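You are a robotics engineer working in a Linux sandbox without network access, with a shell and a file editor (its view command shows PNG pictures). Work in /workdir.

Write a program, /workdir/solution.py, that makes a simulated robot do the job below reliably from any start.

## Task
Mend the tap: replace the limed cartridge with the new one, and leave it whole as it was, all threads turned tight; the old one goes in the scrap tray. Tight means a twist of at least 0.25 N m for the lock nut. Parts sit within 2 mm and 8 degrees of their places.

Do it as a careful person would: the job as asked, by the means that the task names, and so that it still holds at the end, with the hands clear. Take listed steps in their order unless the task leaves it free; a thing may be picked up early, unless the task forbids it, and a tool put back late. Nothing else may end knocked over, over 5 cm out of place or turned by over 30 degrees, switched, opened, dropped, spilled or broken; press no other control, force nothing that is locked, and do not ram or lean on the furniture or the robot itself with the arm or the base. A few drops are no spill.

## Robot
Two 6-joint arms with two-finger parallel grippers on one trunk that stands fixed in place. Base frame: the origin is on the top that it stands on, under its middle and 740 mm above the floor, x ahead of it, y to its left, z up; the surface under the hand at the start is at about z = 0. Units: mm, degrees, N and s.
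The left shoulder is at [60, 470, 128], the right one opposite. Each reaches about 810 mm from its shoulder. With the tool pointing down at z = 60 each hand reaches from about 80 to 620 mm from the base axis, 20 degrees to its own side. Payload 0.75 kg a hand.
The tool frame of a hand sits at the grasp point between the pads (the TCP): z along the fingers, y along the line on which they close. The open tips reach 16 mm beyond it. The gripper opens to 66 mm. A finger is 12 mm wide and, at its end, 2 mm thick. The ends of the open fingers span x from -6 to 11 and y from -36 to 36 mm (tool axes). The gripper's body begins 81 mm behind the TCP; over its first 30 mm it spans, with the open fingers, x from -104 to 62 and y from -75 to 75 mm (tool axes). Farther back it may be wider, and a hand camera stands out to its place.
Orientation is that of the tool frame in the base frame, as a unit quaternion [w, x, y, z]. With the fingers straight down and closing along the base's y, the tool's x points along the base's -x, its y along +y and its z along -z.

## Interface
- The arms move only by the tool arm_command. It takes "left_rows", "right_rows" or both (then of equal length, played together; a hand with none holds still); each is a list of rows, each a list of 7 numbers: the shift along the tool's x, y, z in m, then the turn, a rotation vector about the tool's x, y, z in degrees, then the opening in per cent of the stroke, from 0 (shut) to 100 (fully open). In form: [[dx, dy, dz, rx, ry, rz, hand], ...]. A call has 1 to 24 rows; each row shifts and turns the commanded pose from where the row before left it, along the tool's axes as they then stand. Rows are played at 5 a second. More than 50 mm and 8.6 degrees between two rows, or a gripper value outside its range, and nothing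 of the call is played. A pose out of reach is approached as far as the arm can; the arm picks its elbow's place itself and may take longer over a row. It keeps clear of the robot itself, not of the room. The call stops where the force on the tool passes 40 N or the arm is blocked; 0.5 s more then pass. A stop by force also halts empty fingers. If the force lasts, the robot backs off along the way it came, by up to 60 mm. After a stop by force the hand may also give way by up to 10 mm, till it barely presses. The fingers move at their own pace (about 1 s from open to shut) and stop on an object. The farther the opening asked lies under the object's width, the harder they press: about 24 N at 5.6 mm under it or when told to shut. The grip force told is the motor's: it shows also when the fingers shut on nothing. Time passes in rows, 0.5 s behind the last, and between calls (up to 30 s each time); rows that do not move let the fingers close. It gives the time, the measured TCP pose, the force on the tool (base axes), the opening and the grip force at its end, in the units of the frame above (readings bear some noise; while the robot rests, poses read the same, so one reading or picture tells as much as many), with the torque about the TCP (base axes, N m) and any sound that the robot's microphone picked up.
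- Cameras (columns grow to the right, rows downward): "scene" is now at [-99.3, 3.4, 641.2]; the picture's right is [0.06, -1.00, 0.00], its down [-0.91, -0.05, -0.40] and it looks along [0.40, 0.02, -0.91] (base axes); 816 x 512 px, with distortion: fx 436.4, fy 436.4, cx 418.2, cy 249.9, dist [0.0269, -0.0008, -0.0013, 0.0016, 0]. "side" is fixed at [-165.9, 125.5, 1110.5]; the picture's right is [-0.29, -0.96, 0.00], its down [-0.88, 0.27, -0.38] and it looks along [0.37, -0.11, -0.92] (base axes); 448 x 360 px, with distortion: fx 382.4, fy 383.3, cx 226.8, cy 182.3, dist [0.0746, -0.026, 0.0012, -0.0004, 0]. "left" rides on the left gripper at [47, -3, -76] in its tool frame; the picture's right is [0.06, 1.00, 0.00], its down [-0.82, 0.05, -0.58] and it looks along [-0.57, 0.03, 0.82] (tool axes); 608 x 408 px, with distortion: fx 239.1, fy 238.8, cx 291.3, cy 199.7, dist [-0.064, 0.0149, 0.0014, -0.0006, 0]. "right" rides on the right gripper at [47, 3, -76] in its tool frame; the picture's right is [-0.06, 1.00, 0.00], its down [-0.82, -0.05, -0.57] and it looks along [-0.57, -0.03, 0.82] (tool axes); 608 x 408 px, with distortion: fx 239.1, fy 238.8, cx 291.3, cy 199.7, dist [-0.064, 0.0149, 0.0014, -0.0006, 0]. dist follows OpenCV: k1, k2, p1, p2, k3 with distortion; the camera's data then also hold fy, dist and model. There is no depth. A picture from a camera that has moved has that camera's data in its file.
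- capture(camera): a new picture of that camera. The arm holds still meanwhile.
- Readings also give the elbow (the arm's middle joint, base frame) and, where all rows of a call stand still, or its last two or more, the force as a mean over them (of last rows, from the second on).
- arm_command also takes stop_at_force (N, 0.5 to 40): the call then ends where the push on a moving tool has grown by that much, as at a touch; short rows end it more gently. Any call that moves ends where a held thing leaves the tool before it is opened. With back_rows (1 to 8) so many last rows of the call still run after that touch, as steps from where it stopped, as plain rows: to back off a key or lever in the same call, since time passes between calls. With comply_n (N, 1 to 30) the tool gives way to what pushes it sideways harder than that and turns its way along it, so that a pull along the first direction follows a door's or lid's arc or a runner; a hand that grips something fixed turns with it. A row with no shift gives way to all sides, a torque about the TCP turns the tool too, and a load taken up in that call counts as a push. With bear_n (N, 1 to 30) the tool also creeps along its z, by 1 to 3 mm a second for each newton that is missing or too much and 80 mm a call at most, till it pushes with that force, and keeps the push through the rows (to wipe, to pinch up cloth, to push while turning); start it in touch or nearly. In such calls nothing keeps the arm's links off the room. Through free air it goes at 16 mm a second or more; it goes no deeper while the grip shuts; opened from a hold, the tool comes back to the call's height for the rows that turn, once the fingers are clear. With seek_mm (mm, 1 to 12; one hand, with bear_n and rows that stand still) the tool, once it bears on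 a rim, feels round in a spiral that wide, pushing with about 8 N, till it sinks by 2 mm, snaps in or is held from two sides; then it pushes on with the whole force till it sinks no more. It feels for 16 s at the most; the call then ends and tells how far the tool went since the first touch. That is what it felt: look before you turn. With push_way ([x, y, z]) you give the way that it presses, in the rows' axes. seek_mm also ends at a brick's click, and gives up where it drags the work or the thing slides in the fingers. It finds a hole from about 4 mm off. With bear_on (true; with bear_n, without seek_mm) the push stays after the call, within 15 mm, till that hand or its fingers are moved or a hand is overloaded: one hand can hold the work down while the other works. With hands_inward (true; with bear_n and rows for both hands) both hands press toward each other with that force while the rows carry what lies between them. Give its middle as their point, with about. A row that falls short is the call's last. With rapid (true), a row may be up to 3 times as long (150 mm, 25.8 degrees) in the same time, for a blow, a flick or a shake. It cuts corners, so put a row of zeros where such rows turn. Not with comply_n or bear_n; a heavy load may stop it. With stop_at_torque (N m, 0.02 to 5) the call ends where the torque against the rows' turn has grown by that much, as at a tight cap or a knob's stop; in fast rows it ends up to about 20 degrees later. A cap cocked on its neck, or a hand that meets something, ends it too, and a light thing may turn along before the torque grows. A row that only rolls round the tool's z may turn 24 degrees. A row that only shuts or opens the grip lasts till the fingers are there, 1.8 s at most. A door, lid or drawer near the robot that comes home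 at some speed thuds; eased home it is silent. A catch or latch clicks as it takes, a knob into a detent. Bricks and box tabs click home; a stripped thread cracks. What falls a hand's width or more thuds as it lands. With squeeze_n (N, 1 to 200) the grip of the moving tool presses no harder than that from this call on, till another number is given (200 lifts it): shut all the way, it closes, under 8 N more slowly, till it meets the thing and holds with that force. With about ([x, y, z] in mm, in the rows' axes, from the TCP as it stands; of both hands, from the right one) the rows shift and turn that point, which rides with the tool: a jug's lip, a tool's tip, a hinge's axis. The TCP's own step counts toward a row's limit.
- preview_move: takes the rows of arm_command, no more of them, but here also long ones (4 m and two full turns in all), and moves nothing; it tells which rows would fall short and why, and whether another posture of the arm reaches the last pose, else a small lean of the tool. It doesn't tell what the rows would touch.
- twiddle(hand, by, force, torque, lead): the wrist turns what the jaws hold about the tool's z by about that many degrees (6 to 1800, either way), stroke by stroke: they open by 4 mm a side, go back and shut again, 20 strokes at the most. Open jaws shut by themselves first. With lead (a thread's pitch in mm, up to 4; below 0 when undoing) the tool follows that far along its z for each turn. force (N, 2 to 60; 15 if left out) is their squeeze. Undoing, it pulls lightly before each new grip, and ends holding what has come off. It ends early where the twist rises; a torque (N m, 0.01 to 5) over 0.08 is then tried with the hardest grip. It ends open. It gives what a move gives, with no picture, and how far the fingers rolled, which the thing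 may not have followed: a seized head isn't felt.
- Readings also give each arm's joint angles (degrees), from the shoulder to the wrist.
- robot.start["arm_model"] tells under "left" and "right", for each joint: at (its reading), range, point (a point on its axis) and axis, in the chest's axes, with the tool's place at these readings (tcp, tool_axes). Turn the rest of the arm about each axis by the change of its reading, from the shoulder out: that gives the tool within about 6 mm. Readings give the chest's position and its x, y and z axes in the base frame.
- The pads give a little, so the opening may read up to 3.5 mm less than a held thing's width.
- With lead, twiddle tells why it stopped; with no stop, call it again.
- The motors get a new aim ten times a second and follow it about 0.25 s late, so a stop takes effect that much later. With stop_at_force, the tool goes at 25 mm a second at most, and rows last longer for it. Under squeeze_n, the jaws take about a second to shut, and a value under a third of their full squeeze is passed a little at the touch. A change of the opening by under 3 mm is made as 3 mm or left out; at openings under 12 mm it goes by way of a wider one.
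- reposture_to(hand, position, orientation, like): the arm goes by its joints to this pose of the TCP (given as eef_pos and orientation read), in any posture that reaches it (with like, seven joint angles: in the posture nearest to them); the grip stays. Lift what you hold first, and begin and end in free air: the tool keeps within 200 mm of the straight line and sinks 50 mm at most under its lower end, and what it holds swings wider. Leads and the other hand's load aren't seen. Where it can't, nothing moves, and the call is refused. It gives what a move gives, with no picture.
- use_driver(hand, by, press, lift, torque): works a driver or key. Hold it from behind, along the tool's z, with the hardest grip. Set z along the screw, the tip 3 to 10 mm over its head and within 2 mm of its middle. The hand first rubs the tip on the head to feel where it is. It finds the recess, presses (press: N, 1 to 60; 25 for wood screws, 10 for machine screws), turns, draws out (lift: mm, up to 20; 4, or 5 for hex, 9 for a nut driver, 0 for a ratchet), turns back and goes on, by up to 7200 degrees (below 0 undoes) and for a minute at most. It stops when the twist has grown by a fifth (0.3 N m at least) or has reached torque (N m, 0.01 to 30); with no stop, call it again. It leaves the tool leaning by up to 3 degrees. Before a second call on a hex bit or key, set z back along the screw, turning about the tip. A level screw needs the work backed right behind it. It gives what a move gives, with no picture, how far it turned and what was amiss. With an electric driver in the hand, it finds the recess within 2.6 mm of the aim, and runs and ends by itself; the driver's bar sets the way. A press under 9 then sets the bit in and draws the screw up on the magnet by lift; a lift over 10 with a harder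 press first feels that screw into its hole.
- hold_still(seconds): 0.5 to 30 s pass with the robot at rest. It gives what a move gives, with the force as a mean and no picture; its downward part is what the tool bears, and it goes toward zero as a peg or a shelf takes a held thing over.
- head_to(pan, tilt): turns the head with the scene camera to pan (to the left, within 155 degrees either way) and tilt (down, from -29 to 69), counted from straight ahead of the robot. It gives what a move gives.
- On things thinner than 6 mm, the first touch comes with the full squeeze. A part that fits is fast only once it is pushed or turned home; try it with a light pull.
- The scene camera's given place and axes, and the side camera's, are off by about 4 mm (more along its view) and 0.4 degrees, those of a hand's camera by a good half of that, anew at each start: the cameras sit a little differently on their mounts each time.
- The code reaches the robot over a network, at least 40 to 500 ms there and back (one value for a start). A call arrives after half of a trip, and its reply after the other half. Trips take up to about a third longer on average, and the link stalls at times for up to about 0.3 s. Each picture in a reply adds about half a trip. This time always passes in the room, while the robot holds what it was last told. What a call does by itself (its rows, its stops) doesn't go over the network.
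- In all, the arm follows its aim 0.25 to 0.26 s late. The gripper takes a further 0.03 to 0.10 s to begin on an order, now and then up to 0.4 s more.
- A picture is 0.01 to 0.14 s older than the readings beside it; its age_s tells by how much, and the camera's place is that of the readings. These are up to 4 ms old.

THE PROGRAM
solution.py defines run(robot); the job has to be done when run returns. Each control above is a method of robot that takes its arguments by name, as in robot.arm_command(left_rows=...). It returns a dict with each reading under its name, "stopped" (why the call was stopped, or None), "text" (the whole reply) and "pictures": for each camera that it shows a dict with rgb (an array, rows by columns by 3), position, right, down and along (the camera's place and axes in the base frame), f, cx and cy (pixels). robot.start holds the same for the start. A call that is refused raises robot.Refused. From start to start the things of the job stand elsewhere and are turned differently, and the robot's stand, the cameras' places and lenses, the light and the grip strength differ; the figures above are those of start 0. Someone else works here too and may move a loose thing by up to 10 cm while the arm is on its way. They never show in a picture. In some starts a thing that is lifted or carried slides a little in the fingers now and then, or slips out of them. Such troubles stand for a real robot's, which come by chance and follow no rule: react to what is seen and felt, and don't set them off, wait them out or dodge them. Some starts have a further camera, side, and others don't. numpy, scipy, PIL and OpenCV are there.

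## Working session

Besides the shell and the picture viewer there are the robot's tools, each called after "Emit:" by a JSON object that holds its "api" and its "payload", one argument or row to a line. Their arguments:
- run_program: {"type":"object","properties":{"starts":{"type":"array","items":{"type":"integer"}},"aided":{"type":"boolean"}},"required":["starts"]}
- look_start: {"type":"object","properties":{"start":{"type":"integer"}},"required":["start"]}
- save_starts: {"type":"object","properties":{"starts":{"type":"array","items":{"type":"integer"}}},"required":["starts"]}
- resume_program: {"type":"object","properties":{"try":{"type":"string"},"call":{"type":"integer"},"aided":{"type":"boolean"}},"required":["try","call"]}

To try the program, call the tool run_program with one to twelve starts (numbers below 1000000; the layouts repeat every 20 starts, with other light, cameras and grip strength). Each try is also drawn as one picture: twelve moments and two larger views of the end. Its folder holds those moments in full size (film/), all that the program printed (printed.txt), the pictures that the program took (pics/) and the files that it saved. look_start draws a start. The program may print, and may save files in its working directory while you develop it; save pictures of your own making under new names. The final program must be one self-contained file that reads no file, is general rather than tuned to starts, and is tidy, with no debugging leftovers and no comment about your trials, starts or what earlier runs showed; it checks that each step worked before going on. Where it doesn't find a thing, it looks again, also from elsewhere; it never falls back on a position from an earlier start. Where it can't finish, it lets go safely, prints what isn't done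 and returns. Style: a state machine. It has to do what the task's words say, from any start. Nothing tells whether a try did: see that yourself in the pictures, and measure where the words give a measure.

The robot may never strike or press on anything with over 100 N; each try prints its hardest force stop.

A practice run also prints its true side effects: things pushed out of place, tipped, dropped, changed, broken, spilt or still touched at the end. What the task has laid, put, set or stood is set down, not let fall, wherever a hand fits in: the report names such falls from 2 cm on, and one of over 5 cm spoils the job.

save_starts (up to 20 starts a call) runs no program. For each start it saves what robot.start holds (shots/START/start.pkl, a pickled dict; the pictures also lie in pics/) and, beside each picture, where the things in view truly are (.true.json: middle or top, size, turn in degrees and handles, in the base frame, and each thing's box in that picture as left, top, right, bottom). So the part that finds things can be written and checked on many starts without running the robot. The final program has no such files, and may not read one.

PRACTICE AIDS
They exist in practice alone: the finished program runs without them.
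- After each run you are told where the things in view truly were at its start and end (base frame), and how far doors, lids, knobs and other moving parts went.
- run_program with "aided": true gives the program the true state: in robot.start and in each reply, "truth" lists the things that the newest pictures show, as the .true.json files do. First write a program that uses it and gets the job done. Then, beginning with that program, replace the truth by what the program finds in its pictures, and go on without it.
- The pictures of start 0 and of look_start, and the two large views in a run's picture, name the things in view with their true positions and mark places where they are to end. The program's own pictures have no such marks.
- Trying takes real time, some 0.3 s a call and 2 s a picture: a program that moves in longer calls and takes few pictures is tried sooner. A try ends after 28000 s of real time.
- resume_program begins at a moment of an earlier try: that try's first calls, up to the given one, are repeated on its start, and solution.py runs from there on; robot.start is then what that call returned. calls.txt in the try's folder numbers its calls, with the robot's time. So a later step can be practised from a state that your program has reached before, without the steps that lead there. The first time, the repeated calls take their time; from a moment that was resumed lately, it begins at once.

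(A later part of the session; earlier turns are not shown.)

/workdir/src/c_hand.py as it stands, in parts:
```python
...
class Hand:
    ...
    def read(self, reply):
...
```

```bash
cd /workdir && cat src/d_parts.py src/e_table.py
```

```text
# ---------------------------------------------------------------- the parts and how they look


@dataclass(eq=False)
class Part:
    """A part of the tap. Its frame is under its middle, and lies as the tap's does when the part is in place."""

    name: str
    radius: float
    height: float
    seat: float              # height of its foot when it is in place
    catch: float             # height of its foot where it may catch on the way there
    grip: float              # height of the TCP over its foot when it is held
    width: float             # what the gripper reads then
    shape: tuple = None      # its outer wall, and the circles of its bore from the top down, as (radius, height)
    dots: tuple = None       # distance and height of its red and blue dot; the red one is towards y
    handle: float = 0.0      # how far a handle stands out against x
    place: str = "tap"       # tap, hand, table or tray
    pose: np.ndarray = None  # in the base frame, when it is not in a hand
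    held: np.ndarray = None  # in the tool frame, when it is

    def grasp(self, turn=0.0):
        """The tool's pose in the part's frame, with the part in the middle of the pads."""
        return pointing_down([0, 0, self.grip], 180 + turn) @ frame([-1.5, 0, 0])

    def footprint(self):
        handle = [[-x, y, 15.0] for x in np.arange(20, self.handle + 1, 14) for y in (-9, 9)]
        return np.vstack([circle(self.radius, 0.0, 12), *handle])


def tap_parts():
    """Lever, dome cover, lock nut, pressure ring, limed cartridge and new cartridge."""
    dome = ([(26.85, 0), (26.5, 28.4), (25.6, 31.3), (24.8, 33.8), (23.3, 35.7)],
            [(12.9, 39.2), (12.9, 32.3), (24.75, 0)])
    nut = ([(23.7, 0), (23.7, 29), (22.7, 30)], [(12.66, 30), (20.85, 0)])
    ring = ([(17.25, 0), (17.25, 8.7)], [(12.6, 8.7), (12.6, 0)])
    return [Part("lever", 22, 33, 115.7, 133, 20.5, 43, dots=(9.75, 26.5), handle=90),
            Part("dome cover", 27, 39, 76.4, 108, 31, 53, shape=dome),
            Part("lock nut", 24, 30, 78, 90, 24, 47, shape=nut),
            Part("pressure ring", 17.5, 9, 95, 114.6, 19.5, 34, shape=ring),
            Part("limed cartridge", 17.5, 80, 54, 91, 62, 22.6, dots=(16, 61.6)),
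            Part("new cartridge", 17.5, 80, 54, 91, 62, 22.6, dots=(16, 61.6), place="table")]


def flat_grid(centre, half, pitch):
    """Points of a level square round the centre; x goes with the columns and y with the rows."""
    span = np.arange(-half, half + pitch / 2, pitch)
    x, y = np.meshgrid(span, span)
    return np.stack([x, y, 0 * x], -1) + centre


def find_dots(view, camera, centre, apart, reach):
    """The pixels of a red and a blue dot on a level face near the centre; None if they are not there."""
    radius, pitch = 2.2, max(0.25, reach / 200)
    grid = flat_grid(centre, reach + apart / 2 + 2 * radius, pitch)
    pixels = view.project(grid, camera)
    red, green, blue = (sample(part, pixels) + 4 for part in (view.red, view.green, view.blue))
    total = red + green + blue
    tints = [(red - np.maximum(green, blue)) / total, (blue - np.maximum(red, green)) / total]
    spots = []
    for tint in tints:
        tint = np.maximum(tint, 0) * view.inside(pixels, 1)
        size = radius / pitch
        blob = blurred(tint, 0.5 * size) - blurred(tint, 1.3 * size)
        rows, columns = np.nonzero((blob == cv2.dilate(blob, np.ones((9, 9)))) & (blob > 0.03))
        spots.append([(blob[r, c], r, c) for r, c in zip(rows, columns)])
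    pairs = [(min(a[0], b[0]) + 0.2 * (a[0] + b[0]), a, b) for a in spots[0] for b in spots[1]
             if abs(math.dist(a[1:], b[1:]) * pitch / apart - 1) < 0.2]
    if not pairs:
        return None
    found = []
    for tint, (_, r, c) in zip(tints, max(pairs)[1:]):
        middle = grid[r, c]
        for _ in range(3):
            near = norm(grid - middle, axis=2) < 1.35 * radius
            top = np.percentile(tint[near], 85)
            weight = np.clip(tint - 0.35 * top, 0, 0.3 * top) * near
            middle = (grid * weight[..., None]).sum((0, 1)) / (weight.sum() + 1e-9)
        found.append(view.project(middle, camera))
    return np.array(found)


def outline(shape, eye, count=60):
    """Points on the outline of a turned part (its frame), their tangents, and which of them the eye sees."""
    wall, bore = shape
    radial = circle(1.0, 0.0, count)
    r, z = np.array(wall, float).T
    k = ((r - (radial @ eye)[:, None]) / (eye[2] - z)).argmax(1)
    points, seen = [radial * r[k, None] + UP * z[k, None]], [np.ones(count, bool)]
    for i, (radius, height) in enumerate(bore):
        points.append(circle(radius, height, count))
        seen.append(np.ones(count, bool))
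        for opening, level in bore[:i]:
            passing = points[-1] + (eye - points[-1]) * (level - height) / (eye[2] - height)
            seen[-1] &= norm(passing[:, :2], axis=1) < opening - 0.5
    return np.vstack(points), np.tile(np.cross(radial, UP), (len(points), 1)), np.concatenate(seen)


def contrast(view, pixels, across, sigma):
    """How sharply the colour changes across the outline at these pixels."""
    du, dv = view.slopes(sigma)
    flat = pixels.reshape(-1, pixels.shape[-2], 2).astype(np.float32)
    du, dv = (cv2.remap(part, flat, None, cv2.INTER_LINEAR).reshape(*pixels.shape[:-1], 3) for part in (du, dv))
    return norm(du * across[..., :1] + dv * across[..., 1:], axis=-1) * view.inside(pixels, 2)


def search_outline(view, camera, shape, pose, reach, pitch):
    """Shift a part within reach along its three axes: the poses' shifts, and how well its outline lies on edges."""
    local = inv(pose) @ camera
    points, tangents, seen = outline(shape, local[:3, 3], 40)
    spans = [pitch * np.arange(-(far // pitch), far // pitch + 1) for far in reach]
    shifts = np.stack(np.meshgrid(*spans), -1).reshape(-1, 1, 3)
    sharp = contrast(view, *across_outline(view, local, points[seen] + shifts, tangents[seen]), 1.2)
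    return shifts[:, 0], (sharp / (sharp + 0.4)).mean(1)


def fit_outline(view, camera, shape, pose, leeway):
    """Draw a part's pose to its edges in the picture; leeway is how far each of its six values may be off.

    Returns the pose and the share of the outline that lies on edges.
    """
    change = np.zeros(6)
    for reach in (4.0, 2.5, 1.5):
        local = inv(pose @ nudge(change)) @ camera
        points, tangents, seen = outline(shape, local[:3, 3])
        start, across = across_outline(view, local, points, tangents)
        steps = np.arange(-reach - 0.25, reach + 0.3, 0.25)
        sharp = contrast(view, start[:, None] + steps[None, :, None] * across[:, None], across[:, None], 0.8)
        sharp = gaussian_filter1d(sharp, 1.5, axis=1)
        peaks = (sharp[:, 1:-1] > sharp[:, :-2]) & (sharp[:, 1:-1] >= sharp[:, 2:]) & (sharp[:, 1:-1] > 0.12)
        k = (peaks * np.sqrt(sharp[:, 1:-1]) * (1.5 - (steps[1:-1] / reach) ** 2)).argmax(1) + 1
        good = peaks.any(1) & seen
        weight = np.minimum(1.0, sharp[np.arange(len(k)), k] / 0.8)[:, None]
        edges = points[good], (start + steps[k, None] * across)[good], (across * weight)[good]
        change = least_squares(
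            lambda x: np.r_[edge_errors(view, inv(pose @ nudge(x)) @ camera, edges), 0.5 * x / leeway],
            change, loss="cauchy", f_scale=0.5).x
    pose = pose @ nudge(change)
    return pose, np.sum(np.abs(edge_errors(view, inv(pose) @ camera, edges)) < 0.7) / max(1, seen.sum())


def looks_like(view, camera, part, pose):
    """Whether the top of a round thing at that pose has the part's colour: brass, black or bright metal."""
    radius, height = part.shape[1][0]
    top = view.project(circle(radius + 2.3, height), inv(pose) @ camera)
    around = view.project(circle(part.radius + 12, 0), inv(pose) @ camera)
    brass = np.median(sample(view.blueness, top)) < -0.22
    black = np.percentile(sample(view.grey, top), 70) < 0.6 * np.percentile(sample(view.grey, around), 70)
    return {"lock nut": brass, "pressure ring": black and not brass}.get(part.name, not brass)


def sight_dots(view, camera, part, guess, reach, doubt):
    """A part's pose from its dots; their distance tells its height, where the guess may be off by doubt."""
    apart, level = part.dots
    local = inv(guess) @ camera
    pixels = find_dots(view, local, level * UP, apart, reach)
    if pixels is None:
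        return None
    red, blue = view.on_level(pixels, level, local)
    depth = local[2, 3] - level
    blur = 0.3 * depth / norm(pixels[0] - pixels[1])
    higher = depth * (1 - apart / norm(red - blue)) * doubt ** 2 / (doubt ** 2 + blur ** 2)
    red, blue = view.on_level(pixels, level + higher, local)
    return guess @ turned((red + blue) / 2 - level * UP, heading(red - blue) - 90)


def sight_round(view, camera, part, guess, reach, doubt, tilts=(0,)):
    """A round part's pose from its outline; tilts about its y are tried, and refined if there are several."""
    pitch = max(0.7, min(1.6, reach / 7))
    best = 0.0, guess
    for tilt in tilts:
        pose = guess @ frame(part.grip * UP, rot([0, tilt, 0])) @ frame(-part.grip * UP)
        shifts, scores = search_outline(view, camera, part.shape, pose, (reach, reach, min(4, 1.5 * doubt)), pitch)
        if scores.max() > best[0]:
            best = scores.max(), pose @ frame(shifts[scores.argmax()])
    leeway = np.array([3, 3, doubt, 0.5, 2.0 if len(tilts) > 1 else 0.3, 0.1])
    pose, share = fit_outline(view, camera, part.shape, best[1], leeway)
    sight_round.info = round(float(best[0]), 2), round(float(share), 2), bool(looks_like(view, camera, part, pose))
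    return pose if best[0] > 0.4 and share > 0.45 else None


def sight(view, camera, part, guess, reach, doubt):
    """The pose of an upright part near the guess, in the frame that the camera's pose is given in; or None."""
    return (sight_dots if part.dots else sight_round)(view, camera, part, guess, reach, doubt)


def cartridge_tilt(view, camera, part, pose):
    """Tilt the new cartridge about the line of its dots till the foot's edge lies where its blue ends."""
    best = -np.inf, pose
    for tilt in np.arange(-16, 16.1, 0.4):
        tilted = pose @ frame(part.dots[1] * UP, rot([0, tilt, 0])) @ frame(-part.dots[1] * UP)
        local = inv(tilted) @ camera
        edge = circle(1.0, 0.0, 72)
        edge = edge[edge @ unit(heading(local[:3, 3])) > 0.6]
        inner, outer = (sample(view.vividness, view.project(edge * (part.radius + by), local)) for by in (-1.2, 1.2))
        best = max(best, ((inner - outer).mean(), tilted), key=lambda entry: entry[0])
    return best[1]


# ---------------------------------------------------------------- the table

TRAY_HALF = (79.0, 69.0)
TRAY_RIM = 30.0
TRAY_FLOOR = 4.0
LEAFLET_HALF = 210.0


def box_distance(points, half):
    """Distance in plan from a box round the origin; negative inside."""
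    excess = np.abs(points[..., :2]) - half
    return norm(np.maximum(excess, 0), axis=-1) + np.minimum(excess.max(-1), 0)


def best_box(evidence, grid, half, weigh, yaws):
    """The pose of the box whose template fits the evidence best, and its score."""
    pitch = grid[0, 1, 0] - grid[0, 0, 0]
    patch = flat_grid(np.zeros(3), pitch * math.ceil((norm(half) + 20) / pitch), pitch)
    best = -np.inf, None
    for yaw in yaws:
        template = weigh(box_distance(patch @ rot([0, 0, yaw]), half)).astype(np.float32)
        score = cv2.filter2D(evidence.astype(np.float32), -1, template / template[template > 0].sum(),
                             borderType=cv2.BORDER_CONSTANT)
        if score.max() > best[0]:
            best = score.max(), frame(grid.reshape(-1, 3)[score.argmax()] * [1, 1, 0], rot([0, 0, yaw]))
    return best[1], best[0]


def find_tap(view):
    """The tap's pose, from its blue plate; its spout is on the robot's side."""
    grid = flat_grid(np.array([280.0, 0.0, PLATE_TOP]), 450, 3)
    pixels = view.project(grid)
    blue = (sample(view.blueness, pixels) > 0.15) & view.shows(pixels)
    tap, score = best_box(blue, grid, PLATE_HALF, lambda d: (np.abs(d + 9) < 8) - 0.7 * (np.abs(d - 8) < 6),
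                          range(-40, 41, 5))
    tracked = track_plate(view, inv(tap) @ view.pose, 2) if score > 0.4 else None
    if tracked is None:
        return None
    change = least_squares(
        lambda x: edge_errors(view, inv(tap @ nudge([x[0], x[1], 0, 0, 0, x[2]])) @ view.pose, tracked[0]),
        np.zeros(3), loss="soft_l1").x
    return tap @ nudge([change[0], change[1], 0, 0, 0, change[2]])


def find_leaflet(view, tap):
    """The pose of the leaflet's foot, a straight step from table to white paper behind the tap."""
    light = np.log(blurred(view.grey, 0.8) + 10)
    back, along = np.meshgrid(np.arange(50, 330, 2.0), np.arange(-400, 401, 5.0), indexing="ij")
    best = 0.05, None
    for yaw in np.arange(-40, 40.5, 1.0):
        turned = tap @ frame(axes=rot([0, 0, yaw]))
        pixels = view.project(apply(turned, np.stack([back, along, 0 * back], -1)))
        level = sample(light, pixels)
        front = np.maximum(np.roll(level, 4, 0), np.roll(level, 12, 0))
        step = np.clip(np.roll(level, -4, 0) - front, -0.1, 0.15) * view.shows(pixels)
        step = np.minimum(step, np.clip(np.roll(level, -3, 0) - np.roll(level, 1, 0), -0.1, 0.15))
        score = cv2.blur(step, (int(2 * LEAFLET_HALF / 5), 3), borderType=cv2.BORDER_CONSTANT)[12:-4]
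        if score.max() > best[0]:
            k = score.argmax()
            best = score.max(), turned @ frame([back[12:-4].flat[k], along[12:-4].flat[k], 0])
    return best[1]


def find_tray(view, centre, reach):
    """The red tray's pose, from as much of it as the picture shows."""
    grid = flat_grid(np.array([*centre[:2], TRAY_RIM - 4]), reach + 110, 3)
    pixels = view.project(grid)
    red = np.where(sample(view.redness, pixels) > 0.15, 1.0, -1.0) * view.shows(pixels)
    tray, score = best_box(red, grid, TRAY_HALF, lambda d: np.clip(-d / 3, -1, 1) * (d < 18), range(-90, 90, 6))
    return tray if score > 0.15 else None


def find_blue_cartridge(view, centre, reach, possible):
    """The place of the new cartridge, by its vivid blue, among the possible places."""
    grid = flat_grid(np.array([*centre[:2], 10.0]), reach, 2)
    pixels = view.project(grid)
    vivid = np.clip(sample(view.vividness, pixels) - 0.1, 0, 0.25) * sample(view.blue, pixels)
    score = blurred(vivid * view.shows(pixels), 5) * possible(grid * [1, 1, 0])
    find_blue_cartridge.score = score.max() / np.median(view.grey)
    if score.max() < 0.04 * np.median(view.grey):
        return None
    return grid.reshape(-1, 3)[score.argmax()] * [1, 1, 0]


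class Table:
    """What stands on the table, and where there is room."""

    def __init__(self, tap, leaflet, tray, parts, shoulders):
        self.tap, self.leaflet, self.tray, self.parts = tap, leaflet, tray, parts
        self.shoulders = shoulders
        self.litter = []

    def blocks(self, without):
        """The things as boxes: pose, half sides, rounding, height, and how far they lean back for each mm of it."""
        top = max([91.0] + [part.seat + part.height for part in self.parts if part.place == "tap"])
        yield self.tap, PLATE_HALF, 0, 11, 0
        yield self.tap, (0, 0), 28, top, 0
        yield self.tap @ frame([-57, 0, 0]), (52, 0), 11, 72, 0
        yield self.leaflet @ frame([100, 0, 0]), (100, LEAFLET_HALF + 8), 0, 270, 0.5
        yield frame(), (0, 0), 55, 700, 0
        for shoulder in self.shoulders:
            yield frame(shoulder * [1, 1, 0]), (0, 0), 140, 130, 0
        for place in self.litter:
            yield frame(place), (0, 0), 25, 40, 0
        if without != "tray":
            yield self.tray, np.subtract(TRAY_HALF, 10), 10, TRAY_RIM, 0
        for part in self.parts:
            if part is not without and part.place == "table":
                yield part.pose, (0, 0), part.radius, part.height, 0
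                if part.handle:
                    yield part.pose @ frame([-part.handle / 2, 0, 0]), (part.handle / 2, 9), 0, part.height, 0

    def gap(self, points, without=None):
        """How far each point is from the nearest thing."""
        gaps = []
        for pose, half, rounding, height, lean in self.blocks(without):
            local = apply(inv(at_height(pose, 0)), points)
            local[..., 0] -= lean * local[..., 2]
            gaps.append(np.maximum(box_distance(local, half) - rounding, local[..., 2] - height))
        return np.min(gaps, axis=0)

    def room_for_hand(self, pose, opening, without=None):
        return self.gap(apply(pose, hand_points(opening)), without).min()

    def free_spot(self, part, grips, turns=(0,)):
        """Where to stand a part so that each (hand, tool pose on the part) gets at it; turns are from the tap's."""
        spots = flat_grid(self.tap[:3, 3] * [0.5, 1, 0] + [120, 0, 0], 360, 12).reshape(-1, 3)
        cost = norm(spots - self.tap[:3, 3], axis=1)
        for hand, _ in grips:
            reach = norm((spots - hand.arm.shoulder)[:, :2], axis=1)
            cost += 1.5 * np.maximum(0, reach - 400) + 3 * np.maximum(0, 240 - reach) + 1e4 * (reach > 590)
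        keep = (cost < 1e4) & (spots[:, 0] > 60) & (self.gap(spots, part) > part.radius)
        spots, cost = spots[keep], cost[keep]
        ways = [turned((0, 0, 0), yaw_of(self.tap) + turn) for turn in turns]
        points = hand_points(part.width + 18)
        rooms = np.array([[self.gap(apply(way @ grip, points) + spots[:, None], part).min(1) for way in ways]
                          for _, grip in grips])
        around = self.gap(apply(ways[0], part.footprint()) + spots[:, None], part).min(1)
        room = np.minimum(around - 6, rooms.max(1).min(0))
        cost += 5 * np.maximum(0, 32 - room) + 3 * np.maximum(0, 55 - around) + 1.5 * np.maximum(0, 170 - spots[:, 0])
        for k in np.argsort(cost):
            poses = [shifted(ways[way], spots[k]) for way in np.minimum(rooms[:, :, k], 32).argmax(1)]
            if room[k] > 8 and all(hand.reaches(pose @ grip) for pose, (hand, grip) in zip(poses, grips)):
                return poses[0]
        raise Trouble(f"there is no room for the {part.name}")
```

```bash
cd /workdir && sed -n 1,300p src/f_job.py
```

```text
# ---------------------------------------------------------------- the job

SURVEY_VIEWS = ((0, 200, 0, 0), (-45, 188, 50, -15), (-90, 188, 0, 0), (-135, 188, 50, -15),
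                (-180, 212, -20, 5), (-180, 185, 0, 0))     # yaw, height, step back and lean of the hand
SEARCH_ROUND = ((0, 0), (85, 0), (-85, 0), (0, 120), (0, -120), (110, 110), (-110, 110), (-110, -110), (110, -110))
TURNS = (0, 30, -30, 60, -60, 90, -90, 135, -135, 180)
WRIST_SWING = 150.0     # the wrist rolls from this far on one side to as far on the other
THREAD_START = 82.0     # height of the nut's foot where its thread begins to take
TIGHT = 0.5             # N m as the wrist reads it, friction included
RETRIES = 6


def calibrate(hand, sightings, tap):
    """Fit the hand's joint offsets and camera mount to (view, plate's edges, lever's dots). Returns the tap's pose."""
    def errors(x):
        to_tap, mount = inv(tap @ turned([*x[12:14], 0], x[14])), CAMERA_MOUNT[hand.side] @ nudge(x[6:12])
        dots = x[15:].reshape(2, 3)
        terms = [x[:6] / 2, 3 * hand.mount_errors(x[6:12]), x[12:14] / 6, x[14:15] / 0.7, (dots - usual).ravel() / 4]
        for view, edges, pixels in sightings:
            camera = to_tap @ hand.arm.pose(view.q + x[:6]) @ mount
            terms.append(edge_errors(view, camera, edges))
            if pixels is not None:
                terms.append(3 * (view.project(dots, camera) - pixels).ravel())
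        return np.concatenate(terms)

    usual = np.array([[0, 5, 142.2], [0, -5, 142.2]])
    change = inv(CAMERA_MOUNT[hand.side]) @ hand.mount
    x = np.r_[hand.offsets, change[:3, 3], rotvec(change[:3, :3]), np.zeros(3), usual.ravel()]
    x = least_squares(errors, x, loss="soft_l1", f_scale=0.3).x
    hand.offsets, hand.mount = x[:6], CAMERA_MOUNT[hand.side] @ nudge(x[6:12])
    calibrate.x = x; calibrate.res = np.median(np.abs(errors(x)))
    return tap @ turned([*x[12:14], 0], x[14])


class Job:
    """The state machine. Each state is a method that does one step, checks it and returns the next state."""

    def __init__(self, robot):
        self.robot = robot
        self.hands = [Hand(robot, "left"), Hand(robot, "right")]
        self.worker, self.helper = self.hands
        self.hand = self.worker
        self.parts = tap_parts()
        self.lever, self.dome, self.nut, self.ring, self.old, self.new = self.parts
        covers = self.parts[:4]
        self.plan = ([(part, "table") for part in covers] + [(self.old, "tray"), (self.new, "tap")]
                     + [(part, "tap") for part in reversed(covers)])
        self.table = self.axis = None
        self.scene = View(robot.start["pictures"]["scene"])
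        self.threaded = True
        self.failures = 0

    @property
    def part(self):
        return self.plan[0][0]

    def run(self):
        state = self.look_round
        while state is not None:
            try:
                state = state()
            except (Trouble, self.robot.Refused) as trouble:
                self.failures += 1
                print(f"Trouble: {trouble}.")
                if state == self.give_up:
                    return
                state = self.recover if self.failures <= RETRIES else self.give_up

    # ------------------------------------------------------------ finding the bearings

    def look_round(self):
        """Find the tap, the leaflet, the tray and the new cartridge with the head's camera."""
        for pan, tilt in ((0, 60), (25, 55), (-25, 55), (0, 45), (0, 68), (None, None)):
            view = self.scene
            tap = find_tap(view)
            leaflet = None if tap is None else find_leaflet(view, tap)
            tray = find_tray(view, [250, 0], 400)
            if leaflet is not None and tray is not None:
                self.table = Table(tap, leaflet, tray, self.parts[:5], [hand.arm.shoulder for hand in self.hands])
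                place = find_blue_cartridge(view, tap[:3, 3], 380, lambda spots: self.table.gap(spots + 8 * UP) > 3)
                if place is not None:
                    self.new.pose, self.table.parts = frame(place), self.parts
                    self.worker, self.helper = sorted(self.hands, key=lambda h: norm(h.arm.shoulder - tap[:3, 3]))
                    self.hand = self.worker
                    return self.survey
            if pan is not None:
                for hand in self.hands:
                    self.stand_aside(hand)
                self.robot.head_to(pan=pan, tilt=tilt)
                self.scene = View(self.robot.capture(camera="scene")["pictures"]["scene"])
        raise Trouble("the tap, the tray or the new cartridge is not to be seen")

    def stand_aside(self, hand):
        side = np.sign(hand.arm.shoulder[1])
        goal = pointing_down(at_height(frame(hand.arm.shoulder), 290)[:3, 3] + [250, 0, 0], -45 * side)
        if norm(hand.position - goal[:3, 3]) > 80:
            hand.travel(goal)

    def survey(self):
        """Look at the tap from several sides, to learn where the working hand truly is."""
        hand, table = self.worker, self.table
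        self.stand_aside(self.helper)
        for each in self.hands:
            each.find_mount()
        tap, sightings = table.tap, []
        for yaw, z, back, lean in SURVEY_VIEWS:
            goal = tap @ pointing_down(z * UP - back * unit(yaw), yaw, lean)
            if hand.joints_leaning(goal) is None:
                continue
            hand.travel(goal)
            view = hand.look()
            tracked = track_plate(view, inv(tap) @ view.pose, 24 if len(sightings) > 1 else 44)
            if tracked is not None:
                edges, camera = tracked
                sightings.append((view, edges, find_dots(view, camera, 142 * UP, self.lever.dots[0], 10)))
                tap = calibrate(hand, sightings, table.tap)
        if len(sightings) < 4:
            raise Trouble("the hand's camera does not find the tap")
        correction = tap @ inv(table.tap)
        table.tap, table.leaflet, table.tray = tap, correction @ table.leaflet, correction @ table.tray
        self.new.pose = correction @ self.new.pose
        self.axis, hand.doubt = tap, 2.5
        return self.choose

    def seated(self, part):
        return self.axis @ frame(part.seat * UP)

    def sight_on_tap(self, part, foot):
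        """Look from just above at a part whose foot should be at that height on the tap."""
        hand = self.worker
        goal = self.table.tap @ pointing_down(max(foot + part.height + 24, 150) * UP, 180)
        hand.rise(goal[2, 3])
        hand.move(goal, goal, step=15)
        view = hand.look()
        return sight(view, view.pose, part, self.axis @ frame(foot * UP), 4, 2.5)

    def find_axis(self, cartridge):
        """The dots of the cartridge in the tap show its axis where the parts go on."""
        pose = self.sight_on_tap(cartridge, cartridge.seat)
        if pose is None or abs(pose[2, 3] - self.seated(cartridge)[2, 3]) > 3:
            return False
        self.axis = turned(pose[:3, 3] * [1, 1, 0], yaw_of(self.table.tap))
        return abs(wrap(yaw_of(pose) - yaw_of(self.axis))) < 7

    # ------------------------------------------------------------ choosing what comes next

    def choose(self):
        """The next state follows from where the part in turn is and where it has to go."""
        if not self.plan:
            return self.finish
        part, goal = self.plan[0]
        if part.place == goal:
            print(f"The {part.name} is {'in' if goal == 'tray' else 'on'} the {goal}.")
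            self.plan.pop(0)
            self.failures = 0
            return self.choose
        if part.place == "hand":
            return {"table": self.park, "tray": self.scrap, "tap": self.fit}[goal]
        if part.place == "table":
            return self.fetch
        return self.unscrew if part is self.nut and self.threaded else self.pull

    def recover(self):
        """Find out what the hand holds, and get it into free air."""
        if self.axis is None:
            return self.look_round
        hand = self.hand
        if hand.load is not None and hand.width < 3:
            part, hand.load = hand.load, None
            part.pose, part.place = at_height(levelled(hand.pose @ part.held), 0), "table"
        if hand.load is None:
            hand.grip(max(hand.opening, hand.width + 14))
        hand.rise()
        return self.choose

    def finish(self):
        for hand in self.hands:
            self.stand_aside(hand)
        print("The tap is mended.")

    def give_up(self):
        """Stand what is held on the table, clear the hands away and tell what is left."""
        left = ", ".join(f"{part.name} to the {goal}" for part, goal in self.plan)
        print(f"Not done: {left}.")
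        hand = self.hand
        try:
            if hand.load is not None and hand.width >= 3:
                self.set_down(self.table.free_spot(hand.load, [(hand, inv(hand.load.held))]))
        finally:
            hand.load = None
            hand.grip(STROKE)
        for hand in self.hands:
            self.stand_aside(hand)

    # ------------------------------------------------------------ taking parts

    def close_on(self, part, pose):
        """Shut the fingers on the part at that pose, and check that they have it."""
        hand = self.hand
        hand.grip(0)
        if abs(hand.width - part.width) > 3:
            raise Trouble(f"the fingers missed the {part.name}")
        part.held = inv(hand.pose) @ pose
        part.held[1, 3] = 0.0

    def reach_round(self, part, goal):
        """Bring the open fingers round a part on the tap."""
        hand = self.hand
        hand.grip(part.width + 18)
        over = at_height(goal, max(goal[2, 3] + 35, 150))
        if norm((hand.position - goal[:3, 3])[:2]) > 30:
            hand.travel(at_height(goal, TRAVEL))
        if hand.position[2] > goal[2, 3] + 20:
            hand.move(over, step=15)
            if not hand.feel(shifted(goal, 5 * UP)):
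                raise Trouble(f"the fingers ran into the {part.name}")
        hand.move(goal)
        hand.settle(goal, across=1.0, height=min(2.0, part.height / 8))

    def pull(self):
        """Lift a loose part off the tap."""
        hand, part = self.hand, self.part
        if part is self.ring and self.old.place == "tap":
            self.find_axis(self.old)
        pose = self.seated(part) if part.pose is None else part.pose
        self.reach_round(part, pose @ part.grasp())
        self.close_on(part, pose)
        hand.load = part
        clear = shifted(hand.pose, (part.catch - pose[2, 3] + 8) * UP)
        if not hand.feel(clear, force=16, step=5):
            hand.load = None
            self.threaded |= part is self.nut
            raise Trouble(f"the {part.name} does not come off")
        if part is self.ring and self.came_along(self.old, hand.pose @ part.held @ inv(pose)):
            hand.bear(3, 36)
            hand.load, part.grip = None, part.grip + 1.5
            raise Trouble("the cartridge came up with the ring")
        part.place, part.pose = "hand", None
        hand.rise()
        return self.choose

    def came_along(self, cartridge, lift):
        """Whether the cartridge's dots are seen where they would be if it had been lifted too."""
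        view = self.hand.look()
        guess = lift @ self.seated(cartridge)
        pose = sight_dots(view, view.pose, cartridge, guess, 4, 4)
        return pose is not None and norm((pose - guess)[:3, 3]) < 6 and abs(wrap(yaw_of(pose) - yaw_of(guess))) < 20

    def wrist_at(self, angle, z):
        """The pose on the tap's axis at that height, with the wrist's roll at that angle."""
        hand = self.hand
        goal = self.axis @ pointing_down(z * UP, -90)
        sense = np.sign(hand.arm.axes[5, 2])
        return goal @ frame(axes=rot([0, 0, -sense * (angle - hand.joints_for(goal)[5])]))

    def regrip_nut(self, angle, foot):
        """Open, roll the wrist to that angle and take the nut again."""
        hand, nut = self.hand, self.nut
        goal = self.wrist_at(angle, foot + nut.grip)
        if hand.position[2] < goal[2, 3] + 20:
            hand.grip(nut.width + 18)
            hand.roll(-np.sign(hand.arm.axes[5, 2]) * (angle - hand.q[5]), 23)
        self.reach_round(nut, goal)
        self.close_on(nut, self.axis @ frame(foot * UP))

    def unscrew(self):
        """Turn the lock nut off its thread in strokes of the wrist."""
        hand, nut = self.hand, self.nut
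        self.find_axis(self.old)
        for stroke in range(5):
            self.regrip_nut(WRIST_SWING * -np.sign(hand.arm.axes[5, 2]), min(nut.seat + stroke, THREAD_START))
            if stroke == 0:
                hand.roll(-40, 4)
            hand.roll(-2 * WRIST_SWING + 40 * (stroke == 0), 16)
        hand.grip(nut.width + 18)
        nut.pose, self.threaded = self.axis @ frame(THREAD_START * UP), False
        return self.pull

    def hover(self, place, yaw):
        """Bring the hand's camera over a place. Returns the picture, or None if the hand cannot get there."""
        hand = self.hand
        for turn in TURNS:
            goal = pointing_down([*place[:2], TRAVEL], yaw + turn) @ frame([-20, 0, 0])
            if hand.joints_leaning(goal) is not None and self.table.room_for_hand(goal, STROKE) > 12:
                hand.travel(goal)
                return hand.look()
        return None

    def glimpse(self, view, part):
        """The likeliest place of a part anywhere in the picture, or None."""
        def possible(spots):
            return self.table.gap(spots + 8 * UP, part) > 3

        below = at_height(self.hand.pose, 0)[:3, 3]
        if part is self.new:
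            return find_blue_cartridge(view, below, 170, possible)
        if part.dots:
            pose = sight_dots(view, view.pose, part, frame(below), 150, 1.0)
```

```bash
cd /workdir && sed -n 300,570p src/f_job.py; cat tail_dev.py; cat x2.py
```

```text
            pose = sight_dots(view, view.pose, part, frame(below), 150, 1.0)
            return pose[:3, 3] if pose is not None and possible(pose[:3, 3]) else None
        shifts, scores = search_outline(view, view.pose, part.shape, frame(below), (110, 140, 0), 1.6)
        scores *= possible(below + shifts) * view.shows(view.project(below + shifts))
        for k in np.argsort(-scores)[:30]:
            if scores[k] > 0.35 and looks_like(view, view.pose, part, frame(below + shifts[k])):
                return below + shifts[k]
        return None

    def locate(self, part):
        """Find a part on the table: where it was last seen, else round about."""
        hand, yaw = self.hand, yaw_of(part.pose) + 180
        places = [part.pose[:3, 3] * [1, 1, 0] + [x, y, 0] for x, y in SEARCH_ROUND]
        hints = []
        while places:
            place = places.pop(0)
            view = self.hover(place, yaw)
            if view is None:
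                continue
            pose = sight(view, view.pose, part, turned(place, yaw_of(self.table.tap)), 12 + 2 * hand.doubt, hand.doubt)
            if pose is not None and (part.dots or looks_like(view, view.pose, part, pose)):
                part.pose = levelled(pose)
                return
            hint = self.glimpse(view, part)
            if hint is not None and all(norm(hint - other) > 10 for other in hints):
                hints.append(hint)
                places.insert(0, hint)
        raise Trouble(f"the {part.name} is not to be found")

    def best_turn(self, part, opening):
        """How far to turn the hand from its usual way on a part, to have room there."""
        options = []
        for turn in range(-170, 181, 10):
            goal = part.pose @ part.grasp(turn)
            room = self.table.room_for_hand(goal, opening, part)
            options.append((abs(turn) / 10 + 10 * (abs(turn) > 20) + 6 * max(0, 9 - room), turn, goal))
        for _, turn, goal in sorted(options, key=lambda option: option[0]):
            if self.hand.reaches(goal):
                return turn
        raise Trouble(f"the {part.name} is out of reach")

    def fetch(self):
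        """Find a part on the table and pick it up."""
        hand, part = self.hand, self.part
        hand.grip(STROKE)
        self.locate(part)
        opening = min(STROKE, part.width + 18)
        grasp = part.grasp(self.best_turn(part, opening))
        hand.travel(at_height(part.pose @ grasp, TRAVEL))
        for lift in (max(part.height + TIPS + 22 - part.grip, 45), 22):
            if not hand.feel(shifted(part.pose @ grasp, lift * UP), step=15):
                raise Trouble(f"something is in the way to the {part.name}")
            if lift > 22 or part.dots:
                view = hand.look()
                pose = sight(view, view.pose, part, part.pose, 7 + hand.doubt, 4 + hand.doubt)
                if pose is not None:
                    part.pose = levelled(pose)
                elif lift > 22 and not part.dots:
                    raise Trouble(f"the {part.name} is no longer there")
            if lift > 22:
                hand.grip(opening)
        goal = part.pose @ grasp
        if not hand.feel(shifted(goal, 7 * UP)):
            raise Trouble(f"the fingers ran into the {part.name}")
        if part.height < TIPS:
            hand.settle(shifted(goal, 2 * UP), across=1.0, tries=2)
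            hand.bear(1, 12)
        else:
            hand.move(goal)
            hand.settle(goal, across=1.2, height=1.8)
        self.close_on(part, part.pose)
        hand.load, part.place = part, "hand"
        self.step_clear(part)
        hand.rise()
        return self.choose

    def step_clear(self, part):
        """Draw a part that was just taken from beside or under its neighbour."""
        def room(shift):
            return self.table.gap(apply(part.pose, circle(part.radius, 20.0, 24)) + shift).min()

        if room(0) < 6:
            shift = max((9 * unit(angle) for angle in range(0, 360, 20)), key=room)
            self.hand.move(shifted(self.hand.pose, shift + 3 * UP), step=3)

    # ------------------------------------------------------------ putting parts away

    def measure_held(self, part):
        """See how the part sits in the fingers. Returns the picture, and whether the part was made out."""
        hand = self.hand
        view = hand.look()
        if part.dots:
            pose = sight_dots(view, hand.mount, part, frame(part.held[:3, 3], np.diag([1.0, -1, -1])), 9, 5)
            if pose is not None and part is self.new:
                pose = cartridge_tilt(view, hand.mount, part, pose)
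        else:
            guess = frame([0.5, -0.5, part.held[2, 3]], np.diag([1.0, -1, -1]))
            pose = sight_round(view, hand.mount, part, guess, 3.5, 3, tilts=(0, -6, 6, -12, 12))
        if pose is not None:
            part.held = pose
        return view, pose is not None

    def set_down(self, spot, place="table"):
        """Stand the held part on a spot, and let go."""
        hand = self.hand
        part = hand.load
        goal = spot @ inv(part.held)
        if not hand.reaches(goal):
            goal = spot @ inv(frame(part.held[:3, 3], np.diag([1.0, -1, -1])))
        hand.travel(at_height(goal, TRAVEL))
        hand.feel(shifted(goal, 12 * UP), step=15)
        hand.bear(2, 24)
        part.pose, part.place, hand.load = at_height(levelled(hand.pose @ part.held), spot[2, 3]), place, None
        if not part.dots:
            part.pose = turned(part.pose[:3, 3], yaw_of(spot))
        hand.grip(part.width + 18)
        hand.rise()

    def park(self):
        """Stand the held part on a free spot of the table."""
        hand, part = self.hand, self.part
        self.measure_held(part)
        self.set_down(self.table.free_spot(part, [(hand, inv(part.held)), (hand, part.grasp())]))
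        return self.choose

    def landing(self):
        """Where in the tray the hand can stand the cartridge that it holds, or None."""
        hand, part, tray = self.hand, self.old, self.table.tray
        nearer = unit(heading(hand.arm.shoulder - tray[:3, 3]))
        for shift, turn in itertools.product((0, 18), TURNS):
            spot = turned(tray[:3, 3] + shift * nearer + TRAY_FLOOR * UP, yaw_of(self.table.tap) + turn)
            goal = spot @ inv(part.held)
            if hand.reaches(shifted(goal, -15 * nearer)) and self.table.room_for_hand(goal, STROKE, "tray") > 20:
                return spot
        return None

    def scrap(self):
        """Stand the limed cartridge in the tray, or leave it where the other hand can take it."""
        hand, part, table = self.hand, self.old, self.table
        self.measure_held(part)
        for _ in range(4):
            spot = self.landing()
            if spot is None:
                other = self.helper if hand is self.worker else self.worker
                self.set_down(table.free_spot(part, [(hand, inv(part.held)), (other, part.grasp())], TURNS))
                self.change_hands(other)
                return self.choose
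            hand.travel(at_height(spot @ inv(part.held), TRAVEL))
            tray = find_tray(hand.look(), spot[:3, 3], 130)
            if tray is None:
                self.look_for_tray()
                continue
            moved = norm((tray[:3, 3] - table.tray[:3, 3])[:2])
            if moved < 12 + 1.5 * hand.doubt:
                self.set_down(spot, "tray")
                self.change_hands(self.worker)
                return self.choose
            table.tray = tray
        raise Trouble("the tray is not to be found")

    def look_for_tray(self):
        self.stand_aside(self.hand)
        tray = find_tray(View(self.robot.capture(camera="scene")["pictures"]["scene"]), [250, 0], 400)
        if tray is not None:
            self.table.tray = tray

    def change_hands(self, hand):
        if hand is not self.hand:
            self.stand_aside(self.hand)
            self.hand = hand

    # ------------------------------------------------------------ putting parts on

    def foot(self):
        """How high the held part's foot is."""
        return (self.hand.pose @ self.part.held)[2, 3]

    def fit(self):
        """Lower the held part on to the tap, feeling for the way where it catches."""
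        hand, part = self.hand, self.part
        hand.travel(at_height(self.seated(part) @ part.grasp(), TRAVEL))
        _, seen = self.measure_held(part)
        if not seen or tilt_of(part.held) > 9 or abs(wrap(heading(part.held[:3, 0]))) > 28:
            self.set_down(self.table.free_spot(part, [(hand, inv(part.held)), (hand, part.grasp())]))
            raise Trouble(f"the {part.name} was not straight in the fingers")

        def aim(foot):
            return self.axis @ frame(foot * UP) @ inv(part.held)

        rest = THREAD_START if part is self.nut else part.seat
        for over in (30, 19, 10, 5.5, 2.5):
            if self.foot() > part.catch + over + 2:
                if not hand.feel(aim(part.catch + over), force=9, step=5) or hand.force[2] > 9:
                    break
        else:
            hand.settle(aim(part.catch + 2.5), across=0.5)
        hand.bear(2, self.foot() - rest + 6)
        if self.foot() > rest + 5 and part is not self.nut:
            hand.send([[0.0] * 6] * 2, bear_n=4, seek_mm=4)
        if self.foot() > rest + 1.5 and part.dots:
            hand.bear(5, self.foot() - rest + 3)
        if self.foot() > rest + 9.5:
            hand.rise()
            raise Trouble(f"the {part.name} does not go on")
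        if part is self.lever:
            hand.bear(10, 6)
        hand.load, part.pose, part.place = None, levelled(hand.pose @ part.held), "perched"
        hand.grip(part.width + 14)
        return self.inspect

    def rests(self, part, foot):
        """Whether a look shows the part straight on the tap, with its foot at that height."""
        pose = self.sight_on_tap(part, foot)
        return pose is not None and abs(pose[2, 3] - foot) < 3 and norm((pose - self.axis)[:2, 3]) < 2.5

    def jog(self, part):
        """Nudge a loose part to and fro between the open fingers, so that it drops into place."""
        hand = self.hand
        for yaw in (180, -90):
            goal = self.axis @ pointing_down((part.pose[2, 3] + part.grip) * UP, yaw)
            self.reach_round(part, goal)
            hand.grip(part.width + 4)
            sides = [goal @ frame([0, y, 0]) for y in (3, 3, -3, -3, 0)]
            hand.move(*sides, step=3)
            hand.grip(part.width + 18)

    def inspect(self):
        """See that the part just let go of is down in its place."""
        part = self.part
        if part is self.new:
            down = self.find_axis(part)
        else:
            rest = THREAD_START if part is self.nut else part.seat
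            down = self.rests(part, rest)
            for _ in range(3 if part.shape else 0):
                if not down:
                    self.jog(part)
                    down = self.rests(part, rest)
        if not down:
            raise Trouble(f"the {part.name} is not down in its place")
        if part is self.nut:
            return self.tighten
        part.place, part.pose = "tap", None
        return self.choose

    def tighten(self):
        """Screw the lock nut down in strokes of the wrist, till the twist shows that it is tight."""
        hand, nut = self.hand, self.nut
        sense = np.sign(hand.arm.axes[5, 2])
        self.threaded = True
        for stroke in range(8):
            self.regrip_nut(WRIST_SWING * sense, max(THREAD_START - stroke, nut.seat))
            if not hand.roll(2 * WRIST_SWING - 30, 12, bear_n=2, stop_at_torque=0.25):
                continue
            for _ in range(12):
                hand.roll(3, 3)
                if hand.moment[2] > TIGHT:
                    break
            else:
                continue
            hand.roll(-2, 2)
            hand.grip(nut.width + 18)
            if not self.rests(nut, nut.seat):
                break
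            nut.place, nut.pose = "tap", None
            return self.choose
        raise Trouble("the lock nut does not screw home")


def run(robot):
    Job(robot).run()


# ================================================================ development harness
import pickle, time, traceback, os
np.set_printoptions(suppress=True, linewidth=220, precision=2)
_out = None
def log(*a):
    global _out
    if _out is None: _out = open('out.txt', 'w')
    print(*a, file=_out, flush=True)
USUAL = ('stopped','text','time','truth','pictures','chest position','chest axes','head pan, tilt','arm_model')
class Spy:
    def __init__(s, r, n=0): s.r = r; s.n = n; s.start = r.start; s.Refused = r.Refused; s.truth = {}; s.last = r.start
    def __getattr__(s, k):
        f = getattr(s.r, k)
        def g(**a):
            s.n += 1; r = f(**a); s.last = r
            for t in r.get('truth') or []: s.truth[t['name']] = t
            return r
        return g
JOB = None
def rel(p):
    return p if JOB is None or JOB.axis is None else p - JOB.axis[:3, 3]
def pp(T, absolute=False):
    if T is None: return None
    return f"{(T[:3,3] if absolute else rel(T[:3,3])).round(1)}{np.degrees(T[:2,2]).round(1)} y{yaw_of(T):.1f}".replace('  ',' ').replace('  ',' ').replace('[ ','[').replace(' ]',']')
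_send = Hand.send
def send(h, rows, **o):
    try:
        return _send(h, rows, **o)
    finally:
        ex = {k: v for k, v in h.reply.items() if k not in USUAL and not k.startswith(('left_', 'right_')) and 'joints allow' not in k}
        oo = ' '.join(f"{k.replace('stop_at_','s')}={v:g}" for k, v in o.items())
        log(f" [{h.robot.n}] {h.side[0]}{len(rows)} {oo} {pp(h.pose)} F={h.force.round(0).astype(int)} Mz={h.moment[2]} w={h.width}", (h.reply['stopped'] or '').replace('stopped in ','STOP ')[:60], str(ex or '')[:200])
Hand.send = send
_look = Hand.look
def look(h):
    v = _look(h); r = h.robot.last; pic = r['pictures'][h.side]; n = h.robot.n
    pickle.dump(dict(pic=pic, pose=v.pose, tool=h.pose, mount=h.mount, q=h.q, width=h.width, truth=r.get('truth'), axis=JOB.axis, side=h.side), open(f'snap_{n:03d}.pkl', 'wb'))
    cv2.imwrite(f'snap_{n:03d}.png', pic['rgb'][:, :, ::-1]); v.n = n
    log(f"  [{n}] LOOK", *[f"{t['name']}={rel(np.array(t.get('centre', t.get('top')))).round(1)}/{t.get('yaw')}" for t in r.get('truth') or [] if JOB.plan and t['name'].replace('tap ', '') == JOB.part.name.replace('new ', '')])
    return v
Hand.look = look
def spy_on(name, tell):
    f = globals()[name]
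    def g(*a, **k):
        r = f(*a, **k); log('     ', name, tell(f, a, k, r))
        if name.startswith('sight_') and hasattr(a[0], 'n'):
            with open('sights.pkl', 'ab') as o: pickle.dump((name, a[0].n, a[1], a[2].name, a[3:], k, r), o)
        return r
    globals()[name] = g
spy_on('sight_dots', lambda f, a, k, r: f"{a[2].name}: {pp(r, a[1] is not a[0].pose)}")
spy_on('sight_round', lambda f, a, k, r: f"{a[2].name}: {pp(r, a[1] is not a[0].pose)} {getattr(sight_round, 'info', '')}")
spy_on('cartridge_tilt', lambda f, a, k, r: pp(r, True))
spy_on('find_tray', lambda f, a, k, r: pp(r))
spy_on('find_blue_cartridge', lambda f, a, k, r: f"{None if r is None else rel(r)} {getattr(find_blue_cartridge, 'score', '')}")
spy_on('calibrate', lambda f, a, k, r: f"{pp(r, True)} off={a[0].offsets} mount={calibrate.x[6:12]} res={getattr(calibrate, 'res', 0):.3f}")
def checkpoint(job):
    spy = job.robot
    job.robot = None; job.__dict__.pop('look_round', None)
    for h in job.hands: h.robot = None
    scene, job.scene = job.scene, None
    pickle.dump((spy.n, job), open(f'ck_{spy.n:03d}.pkl', 'wb'))
    job.robot, job.scene = spy, scene
    for h in job.hands: h.robot = spy
def traced(name):
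    f = getattr(Job, name)
    def g(job, *a):
        log(f"== {name} {job.part.name if job.plan else ''} (call {job.robot.n}, t={job.hand.reply['time']:.0f})")
        if name in CHECKPOINTS and job.plan: job.resume_at = name; checkpoint(job)
        try:
            return f(job, *a)
        except Exception as e:
            log('!! TROUBLE', type(e).__name__, e)
            if not isinstance(e, Trouble): log(traceback.format_exc())
            raise
    setattr(Job, name, g)
CHECKPOINTS = ('recover', 'pull', 'unscrew', 'fetch', 'park', 'scrap', 'fit', 'inspect', 'tighten', 'right_up', 'take_back')
for name in CHECKPOINTS + ('look_round', 'survey', 'finish', 'give_up'):
    if hasattr(Job, name): traced(name)
Job.g = lambda s: None
class Loader(pickle.Unpickler):
    def find_class(s, m, n):
        return globals()[n] if n in ('Job', 'Hand', 'Part', 'Table', 'Kinematics', 'View') else super().find_class(m, n)
def run(robot):
    global JOB
    import sys, types
    if __name__ not in sys.modules or not hasattr(sys.modules[__name__], 'Job'):
        m = types.ModuleType(__name__); m.__dict__.update(globals()); sys.modules[__name__] = m
    if RESUME:
        n, JOB = Loader(open(RESUME, 'rb')).load(); JOB.robot = Spy(robot, n)
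        for h in JOB.hands: h.robot = JOB.robot
        for a, b in zip(JOB.parts, tap_parts()):
            for k, v in vars(b).items():
                if k not in ('place', 'pose', 'held') and (not hasattr(a, k) or k in ('shape','grip','catch','seat','width','dots')): setattr(a, k, v)
        JOB.look_round = getattr(JOB, JOB.resume_at)
        EXTRA(JOB)
    else:
        JOB = Job(Spy(robot))
    JOB.run()
def EXTRA(job): pass
def EXTRA(job):
    h=job.hand; part=job.nut; rng=np.random.default_rng(1)
    job.look_round=lambda: None
    h.travel(at_height(job.seated(part)@part.grasp(),TRAVEL)); job.measure_held(part)
    def st(tag): log('###',tag,pp(h.pose@part.held),h.force.round(0))
    for k in range(12):
        off=rng.uniform(-1.3,1.3,2); kind=k%2
        tilt=rot([-5,0,0]) if kind else np.eye(3)
        def aim(z): return job.axis@frame([off[0],off[1]+1.3*kind,z],tilt)@inv(part.held)
        h.move(aim(112),step=8); h.move(aim(102),step=5); h.move(aim(96),step=5); h.settle(aim(93+kind),across=0.7,tries=2)
        st(f'--- {k} kind {kind} off {off}')
        h.bear(2,9); st('touch')
        if kind:
            about=[float(v) for v in part.held[:3,3]]
            s=np.sign((h.pose[:3,:3].T@job.axis[:3,1])[1])
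            h.send([[0,-s*0.002,0,0,0,0]]*5,bear_n=2); st('slid')
            r=h.pose[:3,:3].T@job.axis[:3,:3]@np.array([5.,0,0])/6
            h.send([[0,0,0,*r]]*6+[[0]*6]*2,bear_n=2,about=about); st('righted')
            h.send([[0,s*0.002,0,0,0,0]]*3+[[0]*6]*3,bear_n=2); st('eased')
        else:
            base=h.q+h.lead; cmds=[]
            for i in range(1,25):
                rad=1.3*i/24*(1 if i<23 else .3); a=i*2*np.pi/7
                cmds.append(base+np.array([0,0,0,rad*np.cos(a),rad*np.sin(a),0]))
            h.play(cmds,bear_n=2); h.lead=h.felt_lead(); st('spiral')
            h.bear(2,6); st('after')
        h.feel(at_height(levelled(h.pose)@frame(axes=np.diag([-1.,1,-1])),142),step=5)
        job.measure_held(part)
```

```bash
cd /workdir && python3 - <<'E'
s=open('tail_dev.py').read()
s=s.replace('''oo = ' '.join(f"{k.replace('stop_at_','s')}={v:g}" for k, v in o.items())''','''oo = ' '.join(f"{k.replace('stop_at_','s')}={v:g}" for k, v in o.items() if np.isscalar(v))''')
open('tail_dev.py','w').write(s)
E
cat lg.sh sv.py dev.py build.py; python3 build.py dev runs/034_start9/ck_211.pkl x2.py
```

```text
#!/bin/bash
# lg.sh run start [pattern-from] [lines]: brief log
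if [ -z "$2" ]; then for f in /workdir/runs/$1_*/out.txt; do echo "## $f"; grep -a '^==\|^!!' $f | sed 's/== //g;s/(call //g;s/, t=.*//;s/pressure //;s/ cover//;s/lock //;s/ cartridge//;s/TROUBLE Trouble//' | cut -c1-90 | tr '\n' ';' ; echo; done
else awk -v p="$3" '$0 ~ p {f=1} f' /workdir/runs/$1_start$2/out.txt | head -${4:-60} | cut -c1-${5:-175}; fi
"""sv.py run start n1 n2 ... : show sightings (crop round the result/guess)"""
from dev import *
import sys
def sights(d):
    out=[]
    with open(d+'/sights.pkl','rb') as f:
        while True:
            try: out.append(pickle.load(f))
            except EOFError: return out
def snapv(d,n):
    s=pickle.load(open(f'{d}/snap_{n:03d}.pkl','rb')); v=View(s['pic'],s['pose']); v.s=s
    for finger in finger_points(s['width'] - 2):
        corners = v.project(finger[finger[:, 2] > -60], s['mount']); cv2.fillConvexPoly(v.free, cv2.convexHull(corners.astype(np.int32)), 0)
    return v
PARTS={p.name:p for p in tap_parts()}
def tile(v,cam,part,poses,size=400,txt='',half=None):
    c=v.project(apply(poses[0],[0,0,part.height/2]),cam); e=norm(v.project(apply(poses[0],circle(part.radius,part.height/2)),cam)-c,axis=1).max()
    h=half or e*1.7; k=size/(2*h); M=np.array([[k,0,size/2-k*c[0]],[0,k,size/2-k*c[1]]])
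    im=cv2.warpAffine((255*(np.clip(v.rgb,0,255)/255)**.75).astype(np.uint8)[:,:,::-1],M,(size,size),flags=cv2.INTER_CUBIC)
    for pose,col in zip(poses,[(0,255,0),(0,0,255),(255,255,0)]):
        if pose is None: continue
        loc=inv(pose)@cam
        if part.shape: pts,_,seen=outline(part.shape,loc[:3,3]); pts=pts[seen]
        else: pts=np.vstack([[[0,part.dots[0]/2,part.dots[1]],[0,-part.dots[0]/2,part.dots[1]]],circle(part.radius,0)])
        for p in v.project(pts,loc): cv2.circle(im,tuple((M@[*p,1]).round().astype(int)),1,col,-1)
    cv2.putText(im,txt,(3,14),0,.5,(0,255,255),1); return im
def sheet(ims,cols=4,out='v/m.png'):
    ims=ims+[0*ims[0]]*(-len(ims)%cols); cv2.imwrite(out,np.vstack([np.hstack(ims[i:i+cols]) for i in range(0,len(ims),cols)]))
if __name__=='__main__':
    d=f'runs/{sys.argv[1]}_start{sys.argv[2]}'; ns=list(map(int,sys.argv[3:])); ims=[]
    for name,n,cam,pn,a,k,r in sights(d):
        if n in ns: ims.append(tile(snapv(d,n),cam,PARTS[pn],[r,None] if r is not None else [a[0],a[0]],txt=f'{n} {pn}'))
    sheet(ims,min(4,len(ims)))
"""development helpers: logging, checkpoints"""
import os,pickle,glob,numpy as np
for f in sorted(glob.glob('/workdir/src/*.py')): exec(compile(open(f).read(),f,'exec'))
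np.set_printoptions(suppress=True,linewidth=220,precision=2)
_out=None
def log(*a):
    global _out
    if _out is None: _out=open('out.txt','w')
    print(*a,file=_out,flush=True)
class Spy:
    def __init__(s,r,n=0): s.r=r; s.n=n; s.start=r.start; s.Refused=r.Refused; s.views=[]; s.truth={}
    def __getattr__(s,k):
        f=getattr(s.r,k)
        def g(**a):
            s.n+=1; r=f(**a)
            for t in r.get('truth') or []: s.truth[t['name']]=t
            return r
        return g
USUAL=('stopped','text','time','truth','pictures','chest position','chest axes','head pan, tilt','arm_model')
def show(h,tag='',org=(0,0,0)):
    T=h.pose; ex={k:v for k,v in h.reply.items() if k not in USUAL and not k.startswith(('left_','right_')) and 'joints allow' not in k}
    log(f"[{h.robot.n}] {tag} p={(T[:3,3]-org).round(1)} tilt={np.degrees(T[:2,2]).round(1)} yaw={yaw_of(T):.1f} F={h.force.round(0)} Mz={h.moment[2]} w={h.width}",h.reply['stopped'] or '',ex or '')
def snap(h,tag):
    r=h.robot.capture(camera=h.side); pic=r['pictures'][h.side]
    v=View(pic,h.pose@h.mount); v.q=h.q
    pickle.dump(dict(pic=pic,pose=v.pose,tool=h.pose,q=h.q,width=h.width,truth=r.get('truth')),open(f'snap_{tag}.pkl','wb')); cv2.imwrite(f'snap_{tag}.png',pic['rgb'][:,:,::-1])
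    return v
def save(name,spy,**st):
    hs=[v for v in st.values() if isinstance(v,Hand)]
    for h in hs: h.robot=None
    pickle.dump((spy.n,st),open(f'ck_{name}.pkl','wb')); log('CHECKPOINT',name,'call',spy.n)
    for h in hs: h.robot=spy
def load(path,robot):
    n,st=pickle.load(open(path,'rb')); spy=Spy(robot,n)
    for v in st.values():
        if isinstance(v,Hand): v.robot=spy
    return spy,st
"""build.py final | dev [checkpoint] [extra.py]"""
import sys,glob,os
src=open('/workdir/header.txt').read()+''.join(open(f).read() for f in sorted(glob.glob('/workdir/src/*.py')))
if sys.argv[1]=='dev':
    ck=os.path.abspath(sys.argv[2]) if len(sys.argv)>2 and sys.argv[2]!='-' else None
    src+=open('/workdir/tail_dev.py').read()+f'RESUME = {ck!r}\n'
    if len(sys.argv)>3: src+=open(sys.argv[3]).read()
compile(src,'solution.py','exec')
open('/workdir/solution.py','w').write(src)
```

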